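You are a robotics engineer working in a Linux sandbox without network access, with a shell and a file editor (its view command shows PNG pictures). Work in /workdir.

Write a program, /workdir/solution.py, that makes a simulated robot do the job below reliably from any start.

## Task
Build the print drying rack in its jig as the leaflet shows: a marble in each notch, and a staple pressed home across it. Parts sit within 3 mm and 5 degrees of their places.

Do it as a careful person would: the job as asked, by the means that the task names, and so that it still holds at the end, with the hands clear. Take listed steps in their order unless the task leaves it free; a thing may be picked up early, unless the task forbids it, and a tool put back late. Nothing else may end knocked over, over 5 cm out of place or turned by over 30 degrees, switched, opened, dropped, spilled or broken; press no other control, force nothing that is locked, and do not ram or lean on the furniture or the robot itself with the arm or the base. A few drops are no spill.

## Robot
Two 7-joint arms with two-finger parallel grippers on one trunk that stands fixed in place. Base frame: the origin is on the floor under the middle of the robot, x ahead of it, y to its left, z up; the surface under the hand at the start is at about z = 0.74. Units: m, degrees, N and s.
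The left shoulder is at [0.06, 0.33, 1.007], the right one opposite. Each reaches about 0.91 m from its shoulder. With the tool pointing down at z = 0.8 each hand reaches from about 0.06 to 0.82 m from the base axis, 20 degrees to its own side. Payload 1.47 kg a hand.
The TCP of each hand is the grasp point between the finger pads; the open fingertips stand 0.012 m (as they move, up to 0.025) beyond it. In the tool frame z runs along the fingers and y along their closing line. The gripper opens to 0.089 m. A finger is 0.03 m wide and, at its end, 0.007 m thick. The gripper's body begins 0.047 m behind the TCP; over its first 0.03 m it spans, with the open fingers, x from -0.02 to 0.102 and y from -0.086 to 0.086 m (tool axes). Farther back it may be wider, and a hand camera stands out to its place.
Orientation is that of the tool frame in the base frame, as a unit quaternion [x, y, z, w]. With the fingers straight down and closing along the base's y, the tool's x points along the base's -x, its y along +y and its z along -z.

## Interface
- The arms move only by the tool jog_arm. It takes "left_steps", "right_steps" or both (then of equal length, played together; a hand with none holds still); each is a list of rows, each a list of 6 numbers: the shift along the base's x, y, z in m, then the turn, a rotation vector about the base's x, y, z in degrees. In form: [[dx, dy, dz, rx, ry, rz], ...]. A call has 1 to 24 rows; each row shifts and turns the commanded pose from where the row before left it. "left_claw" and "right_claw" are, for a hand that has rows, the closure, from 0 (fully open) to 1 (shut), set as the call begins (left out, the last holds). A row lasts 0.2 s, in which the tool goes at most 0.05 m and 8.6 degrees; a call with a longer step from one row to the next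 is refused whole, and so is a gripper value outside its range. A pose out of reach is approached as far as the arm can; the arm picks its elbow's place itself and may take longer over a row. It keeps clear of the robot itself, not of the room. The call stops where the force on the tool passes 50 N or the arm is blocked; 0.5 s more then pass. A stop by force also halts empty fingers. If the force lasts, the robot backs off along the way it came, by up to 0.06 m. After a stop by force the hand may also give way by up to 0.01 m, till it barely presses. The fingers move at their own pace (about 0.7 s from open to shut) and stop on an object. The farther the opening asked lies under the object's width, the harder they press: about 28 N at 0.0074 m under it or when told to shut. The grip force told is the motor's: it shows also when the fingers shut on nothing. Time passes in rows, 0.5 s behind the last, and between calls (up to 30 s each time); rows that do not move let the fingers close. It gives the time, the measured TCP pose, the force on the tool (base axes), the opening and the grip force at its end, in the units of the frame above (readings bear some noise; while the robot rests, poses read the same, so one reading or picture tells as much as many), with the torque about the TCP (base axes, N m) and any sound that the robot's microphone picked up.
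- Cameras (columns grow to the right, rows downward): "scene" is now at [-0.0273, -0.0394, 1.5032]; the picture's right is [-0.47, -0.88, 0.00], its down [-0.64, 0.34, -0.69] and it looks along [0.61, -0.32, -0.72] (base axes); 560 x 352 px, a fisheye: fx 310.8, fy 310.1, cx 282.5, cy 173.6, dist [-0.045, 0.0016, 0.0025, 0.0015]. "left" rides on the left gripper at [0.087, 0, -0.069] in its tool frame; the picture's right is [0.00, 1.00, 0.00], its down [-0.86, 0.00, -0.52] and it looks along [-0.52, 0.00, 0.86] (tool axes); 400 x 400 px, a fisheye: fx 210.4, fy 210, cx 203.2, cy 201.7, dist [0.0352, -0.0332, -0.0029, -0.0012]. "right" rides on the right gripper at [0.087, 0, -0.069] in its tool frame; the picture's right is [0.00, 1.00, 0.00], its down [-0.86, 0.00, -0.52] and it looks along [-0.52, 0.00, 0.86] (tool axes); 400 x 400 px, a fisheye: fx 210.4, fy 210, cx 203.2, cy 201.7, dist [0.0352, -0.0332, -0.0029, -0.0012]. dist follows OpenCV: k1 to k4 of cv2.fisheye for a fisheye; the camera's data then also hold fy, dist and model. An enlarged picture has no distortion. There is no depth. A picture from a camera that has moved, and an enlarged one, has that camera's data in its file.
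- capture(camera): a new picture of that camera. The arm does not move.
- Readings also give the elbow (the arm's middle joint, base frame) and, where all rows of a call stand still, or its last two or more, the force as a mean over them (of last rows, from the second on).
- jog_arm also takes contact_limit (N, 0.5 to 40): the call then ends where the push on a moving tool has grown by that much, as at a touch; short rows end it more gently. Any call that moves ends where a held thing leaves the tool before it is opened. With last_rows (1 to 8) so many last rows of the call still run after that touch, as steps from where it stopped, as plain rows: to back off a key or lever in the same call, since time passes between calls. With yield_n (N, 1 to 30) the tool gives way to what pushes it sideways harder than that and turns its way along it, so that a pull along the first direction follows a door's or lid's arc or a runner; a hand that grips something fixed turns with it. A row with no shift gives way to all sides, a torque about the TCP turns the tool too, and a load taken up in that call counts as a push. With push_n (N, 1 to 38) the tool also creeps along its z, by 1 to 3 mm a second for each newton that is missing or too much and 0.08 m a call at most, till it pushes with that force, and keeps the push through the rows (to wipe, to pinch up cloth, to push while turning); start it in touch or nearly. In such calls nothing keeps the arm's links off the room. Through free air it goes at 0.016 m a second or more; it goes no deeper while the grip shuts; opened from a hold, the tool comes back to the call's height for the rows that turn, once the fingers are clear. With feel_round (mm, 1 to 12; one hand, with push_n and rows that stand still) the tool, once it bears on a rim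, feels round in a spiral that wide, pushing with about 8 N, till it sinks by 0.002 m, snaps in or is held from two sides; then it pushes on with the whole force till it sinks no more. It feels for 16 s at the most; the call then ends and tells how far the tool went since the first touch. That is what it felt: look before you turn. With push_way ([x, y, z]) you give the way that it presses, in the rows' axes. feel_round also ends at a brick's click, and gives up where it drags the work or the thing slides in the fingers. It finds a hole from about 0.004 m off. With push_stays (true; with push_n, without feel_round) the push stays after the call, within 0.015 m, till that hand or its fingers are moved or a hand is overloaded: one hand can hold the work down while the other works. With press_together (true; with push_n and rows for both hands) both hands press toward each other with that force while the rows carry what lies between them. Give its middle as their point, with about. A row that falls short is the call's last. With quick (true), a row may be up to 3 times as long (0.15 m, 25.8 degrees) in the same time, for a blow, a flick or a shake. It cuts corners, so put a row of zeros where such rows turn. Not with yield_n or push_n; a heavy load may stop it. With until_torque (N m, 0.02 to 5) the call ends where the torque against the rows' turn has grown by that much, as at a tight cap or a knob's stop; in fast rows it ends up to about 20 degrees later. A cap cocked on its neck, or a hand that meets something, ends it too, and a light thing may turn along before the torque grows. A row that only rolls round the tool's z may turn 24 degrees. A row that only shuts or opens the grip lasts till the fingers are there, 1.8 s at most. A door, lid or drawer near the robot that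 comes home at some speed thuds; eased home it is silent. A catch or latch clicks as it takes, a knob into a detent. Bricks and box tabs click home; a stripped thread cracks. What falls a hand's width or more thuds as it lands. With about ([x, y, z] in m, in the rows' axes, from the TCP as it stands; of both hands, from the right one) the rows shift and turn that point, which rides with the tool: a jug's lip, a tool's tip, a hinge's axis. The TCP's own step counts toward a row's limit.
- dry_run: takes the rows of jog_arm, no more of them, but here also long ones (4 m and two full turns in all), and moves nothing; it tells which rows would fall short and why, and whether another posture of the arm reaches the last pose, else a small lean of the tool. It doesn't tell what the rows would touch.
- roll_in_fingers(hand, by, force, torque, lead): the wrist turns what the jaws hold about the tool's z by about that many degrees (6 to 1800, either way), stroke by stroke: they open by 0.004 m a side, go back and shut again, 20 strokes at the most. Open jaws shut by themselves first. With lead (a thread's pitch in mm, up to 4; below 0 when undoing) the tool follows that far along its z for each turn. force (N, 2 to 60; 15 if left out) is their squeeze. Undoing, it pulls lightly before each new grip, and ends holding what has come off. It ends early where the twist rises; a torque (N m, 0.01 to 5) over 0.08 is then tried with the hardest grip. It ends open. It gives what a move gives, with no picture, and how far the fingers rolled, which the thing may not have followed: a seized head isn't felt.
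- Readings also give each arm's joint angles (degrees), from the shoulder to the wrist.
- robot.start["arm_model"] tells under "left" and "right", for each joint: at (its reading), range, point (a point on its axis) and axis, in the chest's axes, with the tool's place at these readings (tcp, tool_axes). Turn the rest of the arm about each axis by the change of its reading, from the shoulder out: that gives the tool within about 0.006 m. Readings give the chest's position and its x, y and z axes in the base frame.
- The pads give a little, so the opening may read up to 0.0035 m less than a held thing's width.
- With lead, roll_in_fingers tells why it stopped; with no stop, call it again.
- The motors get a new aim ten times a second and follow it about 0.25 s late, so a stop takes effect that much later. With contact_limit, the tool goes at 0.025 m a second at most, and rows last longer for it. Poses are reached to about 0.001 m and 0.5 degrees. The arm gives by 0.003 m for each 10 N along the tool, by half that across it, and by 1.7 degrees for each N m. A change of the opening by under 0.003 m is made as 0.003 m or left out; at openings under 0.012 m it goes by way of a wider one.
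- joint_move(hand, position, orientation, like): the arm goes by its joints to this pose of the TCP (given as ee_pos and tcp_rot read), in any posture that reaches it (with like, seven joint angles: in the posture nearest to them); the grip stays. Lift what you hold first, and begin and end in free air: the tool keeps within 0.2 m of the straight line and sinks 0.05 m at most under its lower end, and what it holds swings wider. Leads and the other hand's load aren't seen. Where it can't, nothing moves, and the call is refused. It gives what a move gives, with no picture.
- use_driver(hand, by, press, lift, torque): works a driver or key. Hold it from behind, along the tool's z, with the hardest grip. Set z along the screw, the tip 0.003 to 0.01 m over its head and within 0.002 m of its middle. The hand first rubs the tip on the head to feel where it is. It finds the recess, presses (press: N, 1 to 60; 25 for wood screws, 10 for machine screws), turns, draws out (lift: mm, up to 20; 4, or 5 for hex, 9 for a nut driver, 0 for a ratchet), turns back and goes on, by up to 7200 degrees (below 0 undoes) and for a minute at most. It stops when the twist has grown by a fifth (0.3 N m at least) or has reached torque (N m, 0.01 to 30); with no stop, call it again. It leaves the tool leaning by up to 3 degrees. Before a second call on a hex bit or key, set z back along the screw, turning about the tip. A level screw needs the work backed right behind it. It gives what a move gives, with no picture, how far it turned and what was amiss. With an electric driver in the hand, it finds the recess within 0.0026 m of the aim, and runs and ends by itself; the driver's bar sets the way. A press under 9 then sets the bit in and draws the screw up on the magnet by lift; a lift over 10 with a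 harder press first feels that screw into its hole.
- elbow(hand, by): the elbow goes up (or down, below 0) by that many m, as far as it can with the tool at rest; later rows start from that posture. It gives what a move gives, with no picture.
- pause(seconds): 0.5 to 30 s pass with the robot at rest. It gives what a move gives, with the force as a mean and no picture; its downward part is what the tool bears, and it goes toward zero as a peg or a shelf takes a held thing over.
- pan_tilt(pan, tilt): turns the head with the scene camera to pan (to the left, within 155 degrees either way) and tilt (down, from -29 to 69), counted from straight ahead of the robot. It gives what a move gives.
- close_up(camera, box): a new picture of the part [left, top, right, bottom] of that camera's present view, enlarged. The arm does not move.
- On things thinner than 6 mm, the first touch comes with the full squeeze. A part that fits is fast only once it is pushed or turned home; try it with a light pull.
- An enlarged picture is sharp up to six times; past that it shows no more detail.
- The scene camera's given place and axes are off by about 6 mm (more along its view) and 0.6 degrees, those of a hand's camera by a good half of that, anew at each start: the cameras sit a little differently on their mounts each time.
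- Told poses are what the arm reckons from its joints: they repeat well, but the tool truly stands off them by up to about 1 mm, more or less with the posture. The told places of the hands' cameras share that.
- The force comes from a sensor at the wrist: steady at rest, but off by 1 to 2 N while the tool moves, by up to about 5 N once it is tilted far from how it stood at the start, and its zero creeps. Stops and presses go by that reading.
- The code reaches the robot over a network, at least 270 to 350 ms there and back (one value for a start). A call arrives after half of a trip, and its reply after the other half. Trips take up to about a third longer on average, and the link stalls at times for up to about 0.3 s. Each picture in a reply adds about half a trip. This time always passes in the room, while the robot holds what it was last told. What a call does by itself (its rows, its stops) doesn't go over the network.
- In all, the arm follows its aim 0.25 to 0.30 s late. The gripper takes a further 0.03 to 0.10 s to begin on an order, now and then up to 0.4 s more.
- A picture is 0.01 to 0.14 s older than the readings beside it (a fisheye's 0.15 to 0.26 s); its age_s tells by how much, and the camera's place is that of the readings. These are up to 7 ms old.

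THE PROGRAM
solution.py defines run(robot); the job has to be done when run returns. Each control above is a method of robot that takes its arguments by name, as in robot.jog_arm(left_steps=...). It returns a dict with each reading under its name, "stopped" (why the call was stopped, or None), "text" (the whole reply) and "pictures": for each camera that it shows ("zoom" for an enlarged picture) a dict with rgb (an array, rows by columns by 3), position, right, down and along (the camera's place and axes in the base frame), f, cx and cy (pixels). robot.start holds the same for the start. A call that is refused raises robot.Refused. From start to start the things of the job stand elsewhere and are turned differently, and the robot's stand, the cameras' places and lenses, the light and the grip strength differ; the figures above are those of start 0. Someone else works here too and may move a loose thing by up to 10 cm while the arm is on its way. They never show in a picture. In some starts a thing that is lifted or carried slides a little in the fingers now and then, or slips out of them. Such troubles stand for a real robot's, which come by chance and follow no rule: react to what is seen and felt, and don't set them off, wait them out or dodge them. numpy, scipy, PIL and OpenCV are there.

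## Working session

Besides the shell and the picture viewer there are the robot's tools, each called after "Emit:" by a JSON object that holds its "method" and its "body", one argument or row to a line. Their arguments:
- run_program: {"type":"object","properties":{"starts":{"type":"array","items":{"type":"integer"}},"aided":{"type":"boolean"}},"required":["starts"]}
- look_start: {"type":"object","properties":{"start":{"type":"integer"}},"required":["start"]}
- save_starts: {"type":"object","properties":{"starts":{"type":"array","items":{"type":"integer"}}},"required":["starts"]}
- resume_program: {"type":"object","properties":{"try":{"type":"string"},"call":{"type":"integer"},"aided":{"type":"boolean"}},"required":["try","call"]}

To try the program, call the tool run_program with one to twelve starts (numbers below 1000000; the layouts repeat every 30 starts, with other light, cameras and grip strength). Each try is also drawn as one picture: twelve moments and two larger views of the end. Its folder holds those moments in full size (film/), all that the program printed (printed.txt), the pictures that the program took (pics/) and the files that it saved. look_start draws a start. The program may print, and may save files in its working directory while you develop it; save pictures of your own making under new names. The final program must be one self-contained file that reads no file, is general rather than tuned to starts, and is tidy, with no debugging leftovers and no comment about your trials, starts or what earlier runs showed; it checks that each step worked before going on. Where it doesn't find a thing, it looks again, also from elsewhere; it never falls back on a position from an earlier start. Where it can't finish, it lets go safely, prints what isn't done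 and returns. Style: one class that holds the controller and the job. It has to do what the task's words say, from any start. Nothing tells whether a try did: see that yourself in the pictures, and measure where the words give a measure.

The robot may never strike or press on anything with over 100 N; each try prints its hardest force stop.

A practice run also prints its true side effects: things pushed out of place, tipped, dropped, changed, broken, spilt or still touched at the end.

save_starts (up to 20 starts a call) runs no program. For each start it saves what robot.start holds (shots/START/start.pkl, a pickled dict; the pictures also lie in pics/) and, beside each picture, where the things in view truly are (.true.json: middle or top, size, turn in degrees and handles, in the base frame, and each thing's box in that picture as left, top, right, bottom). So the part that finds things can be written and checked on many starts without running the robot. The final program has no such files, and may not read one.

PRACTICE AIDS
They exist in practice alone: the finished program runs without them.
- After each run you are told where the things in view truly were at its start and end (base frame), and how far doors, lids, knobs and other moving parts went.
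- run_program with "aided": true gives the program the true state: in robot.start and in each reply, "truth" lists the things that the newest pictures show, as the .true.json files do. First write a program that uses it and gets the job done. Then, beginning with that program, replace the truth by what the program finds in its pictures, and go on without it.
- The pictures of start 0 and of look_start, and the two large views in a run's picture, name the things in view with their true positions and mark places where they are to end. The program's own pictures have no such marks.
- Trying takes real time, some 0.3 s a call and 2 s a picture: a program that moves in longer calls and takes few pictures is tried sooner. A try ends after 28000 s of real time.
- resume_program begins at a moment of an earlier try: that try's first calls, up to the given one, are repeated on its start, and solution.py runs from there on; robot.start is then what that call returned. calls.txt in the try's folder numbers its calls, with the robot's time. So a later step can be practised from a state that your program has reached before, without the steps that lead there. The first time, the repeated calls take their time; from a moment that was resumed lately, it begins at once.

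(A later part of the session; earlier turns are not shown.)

```bash
cd /workdir/dev; cat mk.sh; wc -l p/*; cat p/4_job.py
```

```text
cd /workdir; cat dev/p/1_*.py dev/p/2_*.py dev/p/2b_*.py dev/p/3_*.py dev/p/4_*.py "$@" > solution.py; python -c "import solution"
  229 p/1_geometry.py
  154 p/2_vision.py
  259 p/2b_outlines.py
  191 p/3_control.py
  555 p/4_job.py
 1388 total
    def first_views(self):
        """Pictures from the hand and from the head, with the hand at one place after another."""
        yield self.look(), self.look('scene')
        for y in (-300, -200, -100):
            self.slide(shift(450, y, TABLE + 310) @ pointing_down(180))
            yield self.look(), self.look('scene')

    def overviews(self):
        """Wide pictures of the whole station, each from another place."""
        for place, heading, lean in OVERVIEWS:
            pose = self.jig @ shift(*place) @ pointing_down(heading, lean)
            if self.posture(pose) is not None:
                self.travel(pose)
                self.set_fingers(0)
                yield self.look()

    def see_marble(self, point, reach):
        """The centre of a marble that lies within reach of a point, or None."""
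        view = self.look_at(point, reach + MARBLE_RADIUS + 5)
        marble = find_marble(view, point, reach)
        return None if marble is None else resting_place(view, marble, self.supports())

    def survey(self):
        """Find the rail and the marbles, from more places as long as one of them is missing."""
        plane, rail, self.marbles = self.jig @ shift(20, -20, 20), None, []
        for view in self.overviews():
            self.rail = rail = find_rail(view, self.jig) if rail is None else rail
            for spot in blue_spots(view, plane, (290, 280)):
                counted = any(norm(seen_on(view, marble, plane) - spot) < 12 for marble in self.marbles)
                printed = on_leaflet(view, spot, self.leaflet)
                if not (counted or printed or len(self.marbles) == len(NOTCHES)):
                    marble = self.see_marble(spot, 10)
                    self.marbles += [] if marble is None else [marble]
            if rail is not None and len(self.marbles) == len(NOTCHES):
                return
        require(rail is not None, 'the rail was not found')

    def see_notch(self, notch):
        """A picture from straight above a notch, and the frame midway between its holes."""
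        holes = self.rail @ shift(notch, HOLE_LINE)
        self.travel(holes @ shift(-83, 0, 58) @ pointing_down(0))
        view = self.look_at(origin(holes), 34)
        holes, merit = fit_outline([view], NOTCH_RIM, holes, (4, 4, 0, 0, 0, 0))
        require(merit > 0.4, 'the notch is not where it should be')
        return view, holes

    # ------------------------------------------------------------ the station

    def park_left_hand(self):
        """Take the left hand out of the right arm's way."""
        step = (np.array(LEFT_HAND_REST) / 1000 - self.reading['left_ee_pos']) / 12
        return not self.send('jog_arm', left_steps=[[*step.tolist(), 0, 0, 0]] * 12)['stopped']

    def find_jig(self):
        """Find the jig roughly from afar, and make sure of it from above."""
        plane = shift(550, -250, TABLE + 15) @ turn(z=-90)
        for views in self.first_views():
            found, likeness = best_fit(
                find_sketch(view, JIG_SKETCH, plane, (300, 300), range(-12, 13, 3)) for view in views)
            if likeness > 0.47:
                self.jig = found @ shift(z=-15)
                views = list(islice(self.overviews(), 1))
                require(views, 'the hand cannot get over the jig')
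                self.jig, merit = fit_outline(views, JIG_OUTLINE, self.jig, (40, 40, 0, 0, 0, 5), 9)
                if merit > 0.68:
                    return True
        raise RuntimeError('the jig was not found')

    def find_surroundings(self):
        """Find the leaflet, and the blocks for the staples and the marbles."""
        for view in self.overviews():
            found = (find_leaflet(view, self.jig),
                     find_block(view, STAPLE_BLOCK_OUTLINE, self.jig @ shift(-200, -30)),
                     find_block(view, DIMPLE_BLOCK_OUTLINE, self.jig @ shift(200, -30)))
            if all(pose is not None for pose in found):
                self.leaflet, self.staple_block, self.dimple_block = found
                self.stocked = self.stock_places()
                return
        raise RuntimeError('the leaflet or a block beside the jig was not found')

    def measure_station(self):
        """Learn from the fingers and the jig how the hand's camera sits, and where the jig is."""
        self.find_surroundings()
        tool, fingers, jigs = self.tool, [], []
        for width in (80, 40, 70, 50, 60):
            if len(fingers) < 2:
                self.set_fingers(width)
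                tips = apply(tool, [(5, side * (width / 2 + 12), 15) for side in (-1, 1)])
                view = self.look_at(tips, 8)
                fingers += sight(view, finger_outline(width), tool, (20, 14, 22, 2, 2, 2), 1.0)
        self.set_fingers(0)
        for heading in (0, 180, 330, 210, 270):
            jigs += sight(self.look(), JIG_OUTLINE, self.jig, (25, 25, 25, 2.5, 2.5, 2.5), 0.7)
            if len(jigs) == 3:
                break
            self.set_fingers(40)
            self.travel(self.jig @ shift(0, -10, 100) @ pointing_down(heading))
        require(len(fingers) == 2 and len(jigs) == 3, 'the fingers or the jig cannot be made out')
        self.mount_error, self.jig = solve_mount(fingers, tool, jigs, self.jig)
        self.find_surroundings()
        return True

    # ------------------------------------------------------------ marbles

    def around(self, marble):
        """The obstacles other than a marble itself and what it lies on."""
        foot = marble - (0, 0, MARBLE_RADIUS)
        return [solid for solid in self.obstacles() if distance(foot, [solid]) > 2]

    def freest(self, marbles):
        return max(marbles, key=lambda marble: distance(marble, self.around(marble)))

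    def marble_grasp(self, marble):
        """A grasp of a marble, as upright and as central as the room round it allows, or None."""
        centre, choices = moved_to(self.jig, marble), []
        leans = (0, *range(-30, -11, 6), *range(12, 55, 6))
        for lean, off_centre, depth in product(leans, range(-9, 10, 3), (5, 3.5)):
            hand = pointing_down(0, lean) @ shift(-off_centre, 0, depth - fingertip(20))
            if apply(hand, hand_points(20))[:, 2].min() > 1 - MARBLE_RADIUS:
                cost = abs(lean) / 6 + abs(off_centre) / 2 + 2 * (5 - depth)
                choices += [(cost + abs(heading) / 180, centre @ turn(z=heading) @ hand)
                            for heading in range(-180, 180, 15)]
        return self.best_pose(choices, (20, 27), self.around(marble))

    def way_out(self, marble):
        """A short way that takes a marble toward open ground."""
        ways = ring((0, 0, 0), 9, 24)[:, :3] @ self.jig[:3, :3].T
        paths = marble + ways[:, None] * np.arange(1, 9)[:, None]
        room = distance(paths, self.around(marble)) - MARBLE_RADIUS
        openness = np.cumprod(room > -2, axis=1) * np.minimum(room + 2, 15)
        return ways[openness.sum(axis=1).argmax()]

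    def roll_marble(self, marble, way, headings):
        """Roll a marble some millimetres under the closed fingertips, which go twice as far."""
        top = moved_to(self.jig, marble + (0, 0, MARBLE_RADIUS) - way / 2)
        choices = [(lean > 30, top @ pointing_down(heading, lean) @ shift(edge, 0, -fingertip(0)))
                   for heading, (lean, edge) in product(headings, ((30, 15), (-25, -15), (45, 15)))]
        pose = self.best_pose(choices, (0,), self.around(marble), 4)
        require(pose is not None, 'the fingers cannot get at a marble')
        self.set_fingers(0)
        self.travel(shift(z=35) @ pose)
        require(self.slide(shift(z=4) @ pose, 20, touch=3), 'the fingers met something too soon')
        require(not self.slide(shift(z=-4) @ pose, 4, touch=1.5), 'the fingers felt no marble')
        self.jog([(0, 0, -1, 0, 0, 0), np.zeros(6)])
        count = int(2 * norm(way)) + 1
        self.jog([np.r_[2 * way / count, 0, 0, 0]] * count + [np.zeros(6)] * 3)
        self.jog([(0, 0, 0.5, 0, 0, 0)] * 10 + [(0, 0, 6, 0, 0, 0)] * 6)

    def take_marble(self, marble):
        """Pick a marble up; one that lies too hemmed in is first rolled into the open."""
        for _ in range(5):
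            grasp = self.marble_grasp(marble)
            if grasp is None:
                self.roll_marble(marble, self.way_out(marble), range(0, 360, 30))
                return False
            self.set_fingers(27)
            self.travel(grasp @ shift(z=-HOVER))
            planned, marble = marble, self.see_marble(marble, 14)
            require(marble is not None, 'a marble is no longer where it was')
            self.marbles = [other for other in self.marbles if other is not planned] + [marble]
            if norm(marble - planned) < 2.5:
                grasp = shift(*(marble - planned)) @ grasp
                self.approach(grasp @ shift(z=1), 'a marble')
                self.set_fingers(10)
                self.slide(grasp @ shift(z=-HOVER))
                require(self.holds(2 * MARBLE_RADIUS), 'a marble did not stay in the fingers')
                self.marbles.pop()
                return True
        raise RuntimeError('a marble does not lie still')

    def release_marble(self, point, heading):
        """Open the fingers with the marble's centre at a point."""
        held = np.array([0, 0, fingertip(20) - 5])
        hand = moved_to(self.jig, point) @ pointing_down(heading)
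        self.travel(shift(z=25) @ hand @ shift(*-held))
        marble = find_marble(self.look_at(apply(self.tool, held), 26), apply(self.tool, held), 14)
        require(marble is not None and self.holds(2 * MARBLE_RADIUS), 'a marble slipped out')
        goal = hand @ shift(*apply(inv(self.tool), marble) * (-1, 0, -1))
        goal = raised_to(goal, point[2] + held[2])
        self.slide(shift(z=5) @ goal, 25, touch=4)
        self.slide(goal, 10, touch=3)
        self.set_fingers(27)
        self.rise(30)

    def place_marble(self, notch):
        """Tells whether a marble lies in its place in a notch; if not, works toward that."""
        view, holes = self.see_notch(notch)
        place, way = apply(holes, MARBLE_PLACE), way_to_place(view, holes)
        if way is not None:
            if norm(way) > 1.8:
                self.roll_marble(place - way, unit(way) * min(9, norm(way)), (270, 90))
            return norm(way) <= 1.8
        self.survey()
        loose = [marble for marble in self.marbles if distance(marble, [(self.rail, RAIL, 0)]) > 0]
        require(loose, 'no loose marble was found')
        on_the_rail = [marble for marble in loose if marble[2] > self.rail[2, 3]]
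        if self.take_marble(self.freest(on_the_rail or loose)):
            self.release_marble(place + (0, 0, 18), 0)
        return False

    # ------------------------------------------------------------ the rail

    def see_rail(self, guess, slack):
        """The rail's pose near a guess, which may be out by a notch."""
        view = self.look()
        rail, merit = best_fit(fit_outline([view], RAIL_OUTLINE, guess @ shift(x), slack, 2)
                               for x in NOTCHES)
        require(merit > 0.9, 'the rail is no longer where it was')
        return rail

    def rail_grasp(self):
        """A grasp across the rail, as near its middle as the room beside it allows."""
        grip = self.rail @ shift(z=fingertip(RAIL_WIDTH) - 15)
        choices = [(abs(x) / 15 + heading / 360, grip @ shift(x) @ pointing_down(heading))
                   for x in (0, 15, -30, 35, -45, 50) for heading in (0, 180)]
        others = [solid for solid in self.obstacles() if solid[0] is not self.rail]
        grasp = self.best_pose(choices, (56, 68), others)
        require(grasp is not None, 'the fingers cannot get at the rail')
        return grasp

    def take_rail(self):
        """Lift the rail, and tell its pose in the tool frame."""
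        self.set_fingers(68)
        for _ in range(4):
            planned, grasp = self.rail, self.rail_grasp()
            self.travel(grasp @ shift(z=-HOVER))
            self.rail = seen = self.see_rail(planned, (12, 12, 6, 6, 3, 6))
            if norm(origin(seen) - origin(planned)) < 4:
                held = inv(grasp) @ planned
                self.approach(seen @ inv(held), 'the rail')
                self.set_fingers(0)
                require(self.holds(RAIL_WIDTH), 'the fingers did not close on the rail')
                self.rail = None
                self.slide(raised_to(seen, TABLE + RAIL_HEIGHT + 48) @ inv(held), 30)
                require(self.holds(RAIL_WIDTH), 'the rail slipped out of the fingers')
                return held
        raise RuntimeError('the rail does not lie still')

    def lower_rail(self, held, seat):
        """Carry the rail over its seat and lower it between the fences."""
        self.load = apply(held, box_points(RAIL, 20))
        self.travel(shift(z=35) @ seat @ inv(held))
        for _ in range(3):
            held = inv(self.tool) @ self.see_rail(self.tool @ held, (25, 3, 10, 5, 10, 5))
            self.slide(shift(z=16) @ seat @ inv(held), 25, touch=5)
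            self.slide(shift(z=-3) @ seat @ inv(held), 10, touch=10)
            require(self.holds(RAIL_WIDTH), 'the rail slipped out of the fingers')
            if origin(inv(seat) @ self.tool @ held)[2] < 4:
                break
            self.rise(20, 30)
        self.let_go()

    def set_aside(self, marble):
        """Put a marble into a free dimple."""
        if self.take_marble(marble):
            dimples = apply(self.dimple_block, [(0, y, 24.5) for y in BLOCK_PLACES])
            free = [at for at in dimples if all(norm(at - other) > 22 for other in self.marbles)]
            self.release_marble(free[0], 300)

    def seat_rail(self):
        """Tells whether the rail sits in the jig; if not, works toward that."""
        self.survey()
        seat = self.jig @ shift(z=PLATE_TOP + RAIL_HEIGHT)
        if norm(origin(self.rail) - origin(seat)) < 3 and norm(rotation_between(self.rail, seat)) < 3:
            self.rail = seat
            return True
        in_the_jig = [marble for marble in self.marbles
                      if (np.abs(apply(inv(self.jig), marble)[:2]) < (135, 52)).all()]
        if in_the_jig:
            self.set_aside(self.freest(in_the_jig))
        else:
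            self.lower_rail(self.take_rail(), seat)
        return False

    # ------------------------------------------------------------ staples

    def stock_places(self):
        return [self.staple_block @ shift(0, y, STOCK_HEIGHT) for y in BLOCK_PLACES]

    def see_staple(self, guess):
        """The pose of a loose staple whose bar is near a guess, seen from both sides, or None."""
        views = []
        self.set_fingers(70)
        for side in (90, 270):
            choices = [(abs(yaw) / 20, guess @ pointing_down(side + yaw) @ shift(-20, 0, -80))
                       for yaw in range(-80, 81, 20)]
            pose = self.best_pose(choices, (70,), self.obstacles(), 8)
            if pose is None:
                return None
            self.travel(pose)
            views.append(self.look_at(origin(guess), 60))
        wires = [wires_in(view, origin(guess), self.stocked + self.fitted) for view in views]
        bar, shine = fit_outline(wires, BAR_OUTLINE, guess, (25, 25, 38, 0, 35, 20), 24)
        staple, merit = fit_outline(views, WIRE_OUTLINE, bar, (12, 1, 1, 160, 3, 3), 24)
        over_bar = apply(shift(z=3) @ staple, BAR_OUTLINE[:, :3])
        is_buried = distance(over_bar, self.supports()).min() < 0
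        is_another = distance(origin(staple), self.staples()) < 2
        if shine < 0.45 or merit < 0.66 or is_buried or is_another:
            return None
        return with_legs_settled(staple, self.jig)

    def find_stray_staple(self):
        """The pose of a loose staple: where it was left, or else anywhere on the mat."""
        staple = self.see_staple(self.laid_down.pop()) if self.laid_down else None
        if staple is not None:
            return staple
        pieces = [self.jig @ shift(x, y, 20) for x in range(-200, 201, 100) for y in (15, -85, -185)]
        for _ in self.overviews():
            bars = []
            for piece in pieces:
                view = self.look_at(origin(piece), 80)
                wires = wires_in(view, origin(piece), self.stocked + self.fitted)
                bars.append(fit_outline([wires], BAR_OUTLINE, piece, (50, 50, 0, 0, 0, 120), 9))
            for bar, merit in sorted(bars, key=lambda fit: -fit[1])[:3]:
                staple = self.see_staple(bar) if merit > 0.4 else None
                if staple is not None:
                    return staple
        raise RuntimeError('a staple is lost')

    def upright_grasp(self, staple, solids):
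        """A grasp of a staple's ends with its legs pointing along the fingers, or None."""
        choices = [(abs(tilt) + 2 * abs(y) + yaw / 180,
                    staple @ turn(z=yaw) @ turn(x=tilt) @ shift(y=y) @ inv(STAPLE_IN_HAND))
                   for yaw, tilt, y in product((0, 180), (0, -12, 12), (0, -6, 6, -9, 9))]
        return self.best_pose(choices, (51, 60), solids)

    def fallen_grasps(self, staple, solids):
        """Grasps of a fallen staple, the surest first, each with the width that it holds.

        The fingertips reach past the wire where it stands free, and else come down beside it.
        """
        x, y, z = staple[:3, 0]
        slope = np.degrees(np.arcsin(z)) if abs(z) > 0.07 else 0
        along = turn(z=np.degrees(np.arctan2(y, x))) @ turn(y=-slope)
        legs = [(staple, ((side, 0, -LEG_LENGTH), (side, 0, 0)), 0) for side in (-24, 24)]
        by_ends = STAPLE_WIDTH, (90, 270), [(0, 0, -8), (0, 0, -2), (0, 0, -16)]
        across_bar = WIRE_WIDTH, (0, 180), [(0, 0, 0), (-16, 0, 0), (16, 0, 0)]
        for depth, (width, headings, points) in product((3, -1), (by_ends, across_bar)):
            choices, points = [], apply(staple, points)
            points[:, 2] += np.clip(WIRE_WIDTH / 2 - distance(points, solids), 0, 3)
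            for (rank, point), heading, lean, off_centre in product(
                    enumerate(points), headings, range(-40, 41, 10), range(-12, 13, 4)):
                hand = moved_to(along, point) @ pointing_down(heading, lean)
                hard_to_hang = staple[:3, 2] @ hand[:3, :3] @ (-1, 1, 0)
                cost = 2 * rank + abs(lean) / 3 + abs(off_centre) / 2 + 5 * hard_to_hang
                choices.append((cost, hand @ shift(off_centre, 0, depth - fingertip(width))))
            grasp = self.best_pose(choices, (width + 2, width + 6), solids + legs, 0.6)
            if grasp is not None:
                yield grasp, width

    def lift_fallen_staple(self, staple, solids):
        """Feel for the ground beside a staple and pick it up; tells its pose in the tool frame."""
        grasps = list(self.fallen_grasps(staple, solids))
        require(grasps, 'the fingers cannot get at a fallen staple')
        grasp, width = grasps[self.misses % len(grasps)]
        self.misses += 1
        self.set_fingers(width + 6)
        self.travel(grasp @ shift(z=-HOVER))
        self.approach(grasp @ shift(z=-1), 'a fallen staple')
        self.slide(grasp @ shift(z=5), 5, touch=3)
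        self.slide(self.tool @ shift(z=1.5))
        held, before = inv(self.tool) @ staple, self.force
        for opening in width + np.arange(2, -11, -4):
            self.set_fingers(opening)
            require(norm(self.force - before) < 20, 'a finger is blocked beside a fallen staple')
        self.slide(grasp @ shift(z=-HOVER), 25)
        require(self.holds(width), 'a fallen staple did not stay in the fingers')
        self.misses = 0
        return held

    def lay_down_staple(self, held, rest, side, solids):
        """Open the fingers with the bar just over a rest and the legs toward one side, if they can."""
        choices = []
        for lift, tilt, yaw in product((1, 4, 7, 12), range(15, 136, 10), (0, 180)):
            pose = rest @ shift(z=lift) @ turn(x=side * tilt) @ turn(z=yaw) @ inv(held)
            if lift + 14 > LEG_LENGTH * np.cos(np.radians(tilt)):
                choices.append((lift + 40 * pose[2, 2], pose))
        opening = round(self.width) + 8
        goal = self.best_pose(choices, (opening,), solids)
        if goal is not None:
            self.travel(shift(z=50) @ goal)
            self.slide(goal, 15, touch=2)
            self.set_fingers(opening)
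            self.laid_down = [rest]
            self.rise(50)
        return goal is not None

    def hang_staple(self, held, solids):
        """Lay a staple across the dimple block, so that its legs swing down beside it.

        If the hand holds it the wrong way round for that, it is laid on open ground instead.
        """
        rest = self.dimple_block @ shift(0, -25, 16)
        for side in (-1, 1):
            in_reach = self.upright_grasp(rest @ turn(x=side * HANG_ANGLE), solids) is not None
            if in_reach and self.lay_down_staple(held, rest, side, solids):
                return
        ground = self.jig @ shift(*OPEN_GROUND[:2], 16)
        require(self.lay_down_staple(held, ground, 1, solids), 'there is no room to lay a staple down')

    def take_staple(self, staple, grasp):
        """Lift a staple whose legs point down, and tell its pose in the tool frame."""
        held = inv(grasp) @ staple
        self.set_fingers(60)
        self.travel(grasp @ shift(z=-40))
        view = self.look_at(apply(staple, [(-33, 0, 0), (33, 0, 0)]), 12)
        seen = fit_outline([view], STAPLE_TOP_OUTLINE, staple, (5, 5, 0, 0, 0, 0))[0]
        merit = fit_outline([view], BAR_OUTLINE, seen, (0, 1, 0, 0, 0, 2))[1]
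        require(merit > 0.55, 'a staple is no longer where it was')
        grasp = seen @ inv(held)
        self.approach(grasp, 'a staple')
        self.set_fingers(35)
        self.slide(shift(z=20) @ grasp, 20)
        self.slide(shift(z=45) @ grasp)
        require(self.holds(STAPLE_WIDTH), 'a staple did not stay in the fingers')
        return held

    def fetch_staple(self):
        """Take a loose staple, or else the next from the block; tells its pose in the tool frame.

        Tells None if the staple lay flat and had to be hung up first.
        """
        one_is_loose = len(self.stocked + self.fitted) < len(NOTCHES)
        staple = self.find_stray_staple() if one_is_loose else self.stocked.pop(0)
        solids = self.walls() + self.supports() + self.staples()
        for place in self.stock_places():
            if norm(origin(place) - origin(staple)) < 4 and staple[2, 2] > 0.9:
                staple, solids = place, self.walls() + [(self.jig, TABLE_TOP, 0)]
        grasp = self.upright_grasp(staple, solids) if staple[2, 2] > 0.55 else None
        if grasp is not None:
            return self.take_staple(staple, grasp)
        self.hang_staple(self.lift_fallen_staple(staple, solids), solids)
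        return None

    def aim_staple(self, holes, held):
        """Hold the staple square above its holes; tells them and its pose in the hand as seen."""
        corners = apply(holes, [(x, 0, z) for x in (-27, 27) for z in (0, LEG_LENGTH + 20)])
        for _ in range(4):
            view = self.look_at(corners, 8)
            fits = [fit_outline([view], STAPLE_OUTLINE, self.tool @ held, slack, 90)
                    for slack in ((2, 4, 3, 0.5, 0.5, 24), (2, 7, 6, 20, 3, 24))]
            staple, merit = fits[int(fits[1][1] > 1.08 * fits[0][1])]
            held = inv(self.tool) @ staple
            require(merit > 0.55 and held[2, 2] < -0.85 and self.holds(STAPLE_WIDTH),
                    'a staple does not sit right in the fingers')
            seen = fit_outline([view], NOTCH_RIM, holes, (3, 3, 0, 0, 0, 0))[0]
            if norm(rotation_between(staple, seen)) < 4:
                break
            self.slide(seen @ shift(z=LEG_LENGTH + 20) @ inv(held))
        return seen, held

    def insert_staple(self, holes, held):
        """Put the held staple's legs into their holes, trying close by if they meet wood."""
        above = shift(z=LEG_LENGTH + 20) @ inv(held)
        choices = [(0, holes @ above), (1, holes @ turn(z=180) @ above)]
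        hover = self.best_pose(choices, (STAPLE_WIDTH,), self.walls(), 6)
        require(hover is not None, 'the hand cannot get over a notch')
        self.travel(hover)
        holes = hover @ inv(above)
        for x, y in ((0, 0), (0, 0), (0, 1), (0, -1), (1, 0), (-1, 0), (0, 2), (0, -2)):
            seen, held = self.aim_staple(holes, held)
            entry = seen @ shift(x, y, LEG_LENGTH) @ inv(held)
            self.slide(shift(z=5) @ entry, 25, touch=3)
            self.slide(shift(z=2) @ entry, 8, touch=3)
            self.slide(shift(z=-10) @ entry, 8, touch=4)
            if self.tool[2, 3] < entry[2, 3] - 7:
                self.set_fingers(60)
                self.rise(30)
                return
            self.slide(shift(z=20) @ entry, 25)
        raise RuntimeError('a staple does not go into its holes')

    def press_staple(self, holes):
        """Press on the bar with the closed fingers, harder step by step, until it snaps home.

        Tells False, without pressing, if the staple stands on the rail and not in its holes.
        """
        pose = holes @ shift(z=3 + fingertip(0)) @ pointing_down(0)
        self.set_fingers(0)
        self.slide(shift(z=24) @ pose)
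        snaps, free, pushed = self.snaps, self.force, np.zeros(3)
        self.slide(shift(z=-2) @ pose, 8, touch=3)
        if self.tool[2, 3] > pose[2, 3] + 13:
            self.rise(20)
            return False
        while self.snaps == snaps and (self.force - free)[2] < FULL_PRESS and pushed[2] > -50:
            step = np.r_[0.3 * (self.force - free)[:2], -2]
            pushed += step
            self.jog([np.r_[step, 0, 0, 0], np.zeros(6)])
        bottomed = (self.force - free)[2] >= FULL_PRESS and self.tool[2, 3] < pose[2, 3] + 1
        self.jog([np.r_[-pushed / 6, 0, 0, 0]] * 6 + [(0, 0, 4, 0, 0, 0)] * 7)
        require(self.snaps > snaps or bottomed, 'a staple did not go home')
        return True

    def fit_staple(self, notch):
        """Tells whether a staple is pressed home across a notch; if not, works toward that."""
        view, holes = self.see_notch(notch)
        if shows_bar(view, holes) and self.press_staple(holes):
            self.fitted.append(holes @ shift(z=WIRE_WIDTH / 2))
            return True
        held = self.fetch_staple() if self.place_marble(notch) else None
        if held is not None:
            try:
                self.insert_staple(self.rail @ shift(notch, HOLE_LINE), held)
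            except RuntimeError:
                self.travel(moved_to(self.tool, apply(self.jig, OPEN_GROUND)))
                raise
        return False

    # ------------------------------------------------------------ the job

    def inspect(self):
        """See that each notch has its marble in place and its staple across."""
        for notch in reversed(NOTCHES):
            view, holes = self.see_notch(notch)
            way = way_to_place(view, holes)
            require(way is not None and norm(way) < 3, 'a marble is not in its place')
            require(shows_bar(view, holes), 'a staple is not in its place')
        return True

    def persist(self, step, *arguments):
        """Repeat a step until it tells that its aim is met, starting it anew after a setback."""
        setbacks = 0
        for _ in range(ATTEMPTS):
            try:
                if step(*arguments):
                    return
            except RuntimeError:
                setbacks += 1
                if setbacks == SETBACKS:
                    raise
                self.let_go()
        raise RuntimeError('a step took too many attempts')

    def build(self):
        """Do the steps in their order, and end with the hand clear."""
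        sides = dict(zip(NOTCHES, ('right', 'middle', 'left')))
        steps = [('clearing the left hand', self.park_left_hand), ('finding the jig', self.find_jig),
                 ('measuring the station', self.measure_station),
                 ('the rail in the jig', self.seat_rail)]
        steps += [(f'the {side} marble', self.place_marble, notch) for notch, side in sides.items()]
        steps += [(f'the {side} staple', self.fit_staple, notch) for notch, side in sides.items()]
        steps += [('the last check', self.inspect)]
        try:
            while steps:
                self.persist(*steps[0][1:])
                steps.pop(0)
        except (RuntimeError, self.robot.Refused) as trouble:
            print(f'Stopped, as {trouble}. Not done: {", ".join(step[0] for step in steps)}.')
            self.let_go()
        self.rise(80)


def run(robot):
    RackBuilder(robot).build()
```

```bash
cd /workdir/dev; cat p/3_control.py
```

```text
class RackBuilder:
    """Drives the right arm through the steps of the leaflet, checking each of them."""

    def __init__(self, robot):
        self.robot = robot
        self.reading = dict(robot.start)
        self.arm = arm_model(robot.start)
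        self.lens = robot.start['pictures']['right']
        self.camera = inv(self.tool) @ told_pose(self.lens)
        self.mount_error = np.eye(4)
        self.aim = self.tool  # the pose last commanded
        self.jig = self.rail = self.leaflet = self.staple_block = self.dimple_block = None
        self.marbles = []
        self.stocked, self.fitted = [], []  # the poses of staples
        self.laid_down = []  # where a loose staple was left
        self.misses = 0  # grasps in a row that did not lift a fallen staple
        self.load = np.empty((0, 3))  # points on the held rail, in the tool frame
        self.snaps = 0

    # ------------------------------------------------------------ readings

    def send(self, control, **arguments):
        """Call a control, and keep its readings and the snaps that were heard."""
        reply = getattr(self.robot, control)(**arguments)
        self.reading.update(reply)
        if reply.get('stopped'):
            self.aim = self.tool
        self.snaps += any(line.startswith('heard') and 'snap' in line
                          for line in reply['text'].splitlines())
        return reply

    @property
    def tool(self):
        pose = shift(*(1000 * np.array(self.reading['right_ee_pos'])))
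        pose[:3, :3] = Rotation.from_quat(self.reading['right_tcp_rot']).as_matrix()
        return pose

    @property
    def width(self):
        return 1000 * self.reading['right_width']

    @property
    def force(self):
        return np.array(self.reading['right_wrist_force'])

    def holds(self, width):
        return max(width - 4.5, 0.8) < self.width < width + 2.5

    # ------------------------------------------------------------ room to move

    def walls(self):
        """The tall solids."""
        return known([(self.jig, WALL, 0), (self.leaflet, LEAFLET, 0)])

    def fixtures(self):
        """The low solids that stay where they are."""
        fences = [(self.jig @ turn(z=yaw), fence, 0) for fence in FENCES for yaw in (0, 180)]
        return known([(self.jig, PLATE, 0), *fences, (self.staple_block, STAPLE_BLOCK, 0),
                      (self.dimple_block, DIMPLE_BLOCK, 0)])

    def supports(self):
        """The solids that a small thing may lie on."""
        pieces = known([(self.rail, piece, 0) for piece in RAIL_PIECES])
        return [(self.jig, TABLE_TOP, 0), *self.fixtures(), *pieces]

    def staples(self):
        """The staples that stand in their block or in the rail."""
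        return [(staple, ((-24, 0, -9), (24, 0, 0)), 1.5) for staple in self.stocked + self.fitted]

    def obstacles(self):
        solids = self.walls() + self.fixtures() + self.staples() + known([(self.rail, RAIL, 0)])
        return solids + [(shift(*marble), np.zeros((2, 3)), MARBLE_RADIUS) for marble in self.marbles]

    def posture(self, pose):
        return inverse_kinematics(self.arm, pose, self.walls())

    def way_is_clear(self, goal):
        """Whether the hand, its load and the arm stay clear on the way to these joint angles."""
        start, solids = np.array(self.reading['right_joint angles']), self.obstacles()
        body, gaps = np.vstack([hand_points(round(self.width)), self.load]), []
        for joints in np.linspace(start, goal, 8 + int(np.abs(goal - start).max() / 5)):
            tool, points, axes = forward_kinematics(self.arm, joints)
            placed = apply(tool, body)
            gaps.append(min(distance(placed, solids).min(), placed[:, 2].min() - TABLE - 15,
                            arm_gaps(points, axes, solids).min()))
        return gaps[-1] > 3 and min(gaps) >= min(14, gaps[0] - 2, gaps[-1] - 2)

    # ------------------------------------------------------------ motion

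    def jog(self, rows, **options):
        """Play rows of shifts and turns; tells whether they ran to their end."""
        for row in rows:
            self.aim = moved_to(turn(*row[3:]) @ self.aim, origin(self.aim) + row[:3])
        steps = np.array(rows, float) / (1000, 1000, 1000, 1, 1, 1)
        return not self.send('jog_arm', right_steps=steps.tolist(), **options)['stopped']

    def set_fingers(self, width):
        if abs(width - self.width) > 1:
            self.jog(np.zeros((2, 6)), right_claw=float(np.clip(1 - width / 89, 0, 1)))

    def slide(self, goal, speed=60.0, touch=None):
        """Go straight to a pose nearby; with touch, stop at a push of that many newtons."""
        way = np.r_[origin(goal) - origin(self.aim), rotation_between(self.aim, goal)]
        count = int(np.clip(np.ceil(max(norm(way[:3]) / (0.2 * speed), norm(way[3:]) / 4)), 1, 23))
        options = {} if touch is None else {'contact_limit': touch}
        return self.jog([way / count] * count + [np.zeros(6)], **options)

    def approach(self, grasp, thing):
        """Bring the open fingers round a thing."""
        self.slide(grasp, 25, touch=4)
        arrived = norm(origin(self.tool) - origin(grasp)) < 3
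        require(arrived, f'the fingers met something beside {thing}')

    def rise(self, height, speed=60.0):
        return self.slide(shift(z=height) @ self.tool, speed)

    def swing(self, pose):
        """Go to a pose by the joints, if the way is clear."""
        joints = self.posture(pose)
        if joints is None or not self.way_is_clear(joints):
            return False
        try:
            reply = self.send('joint_move', hand='right', position=(origin(pose) / 1000).tolist(),
                              orientation=Rotation.from_matrix(pose[:3, :3]).as_quat().tolist(),
                              like=joints.tolist())
        except self.robot.Refused:
            return False
        require(not reply['stopped'], 'the arm was stopped on its way')
        self.aim = pose
        return True

    def travel(self, goal):
        """Go to a pose in free air, if need be by way of the open space in front of the jig."""
        if np.allclose(goal, self.aim, atol=0.001) or self.swing(goal):
            return
        height = max(TRAVEL_HEIGHT, min(self.tool[2, 3], goal[2, 3]))
        if self.tool[2, 3] < height - 2:
            require(self.slide(raised_to(self.tool, height)), 'the arm was stopped on its way up')
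        hub = apply(self.jig, (-30, -80, height + 30 - TABLE))
        route = [moved_to(self.tool, hub), moved_to(goal, hub), raised_to(goal, height + 50),
                 raised_to(goal, height), goal]
        while route:
            reached = next((i for i in reversed(range(len(route))) if self.swing(route[i])), None)
            require(reached is not None, 'the arm has no clear way')
            route = route[reached + 1:]

    def best_pose(self, choices, widths, solids, least=1.0):
        """The best of the (cost, pose) choices that is in reach and leaves the hand room, or None."""
        body = np.vstack([hand_points(width) for width in widths])
        share = np.where(body[:, 2] < -20, 0.5, 1.0)
        best, lowest = None, np.inf
        for cost, pose in sorted(choices, key=lambda choice: choice[0]):
            if cost >= lowest:
                break
            if distance(apply(pose, body[::13]), solids).min() < least:
                continue
            room = min(10, (distance(apply(pose, body), solids) * share).min())
            if room >= least and cost + 40 / room - 4 < lowest:
                if all(self.posture(pose @ shift(z=-back)) is not None for back in (0, HOVER)):
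                    best, lowest = pose, cost + 40 / room - 4
        return best

    def let_go(self):
        """Set down whatever the hand holds, and draw the hand back."""
        if self.reading['right_grip_force'] > 5 and self.width > 1.5:
            self.slide(shift(z=TABLE - self.tool[2, 3]) @ self.tool, 25, touch=4)
            self.set_fingers(self.width + 8)
        self.load = np.empty((0, 3))
        if self.tool[2, 3] < TRAVEL_HEIGHT - 10:
            self.slide(self.tool @ shift(z=self.tool[2, 3] - TRAVEL_HEIGHT))

    # ------------------------------------------------------------ looking

    def view_of(self, picture):
        return dict(picture, pose=told_pose(picture) @ self.mount_error)

    def look(self, camera='right'):
        """A wide picture."""
        return self.view_of(self.robot.capture(camera=camera)['pictures'][camera])

    def look_at(self, points, margin):
        """An enlarged picture from the hand that shows the points with a margin round them."""
        wide = dict(self.lens, pose=self.tool @ self.camera @ self.mount_error)
        around = np.reshape(points, (-1, 1, 3)) + margin * np.vstack([np.eye(3), -np.eye(3)])
        pixels = project(wide, around.reshape(-1, 3))
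        size = np.array(wide['rgb'].shape[1::-1])
        half = np.clip(np.ptp(pixels, axis=0).max(), size.min() / 6, size.min() * 0.7) / 2
        middle = np.clip((pixels.min(axis=0) + pixels.max(axis=0)) / 2, half, size - half)
        box = np.r_[middle - half, middle + half].round().astype(int).tolist()
        return self.view_of(self.robot.close_up(camera='right', box=box)['pictures']['zoom'])
```

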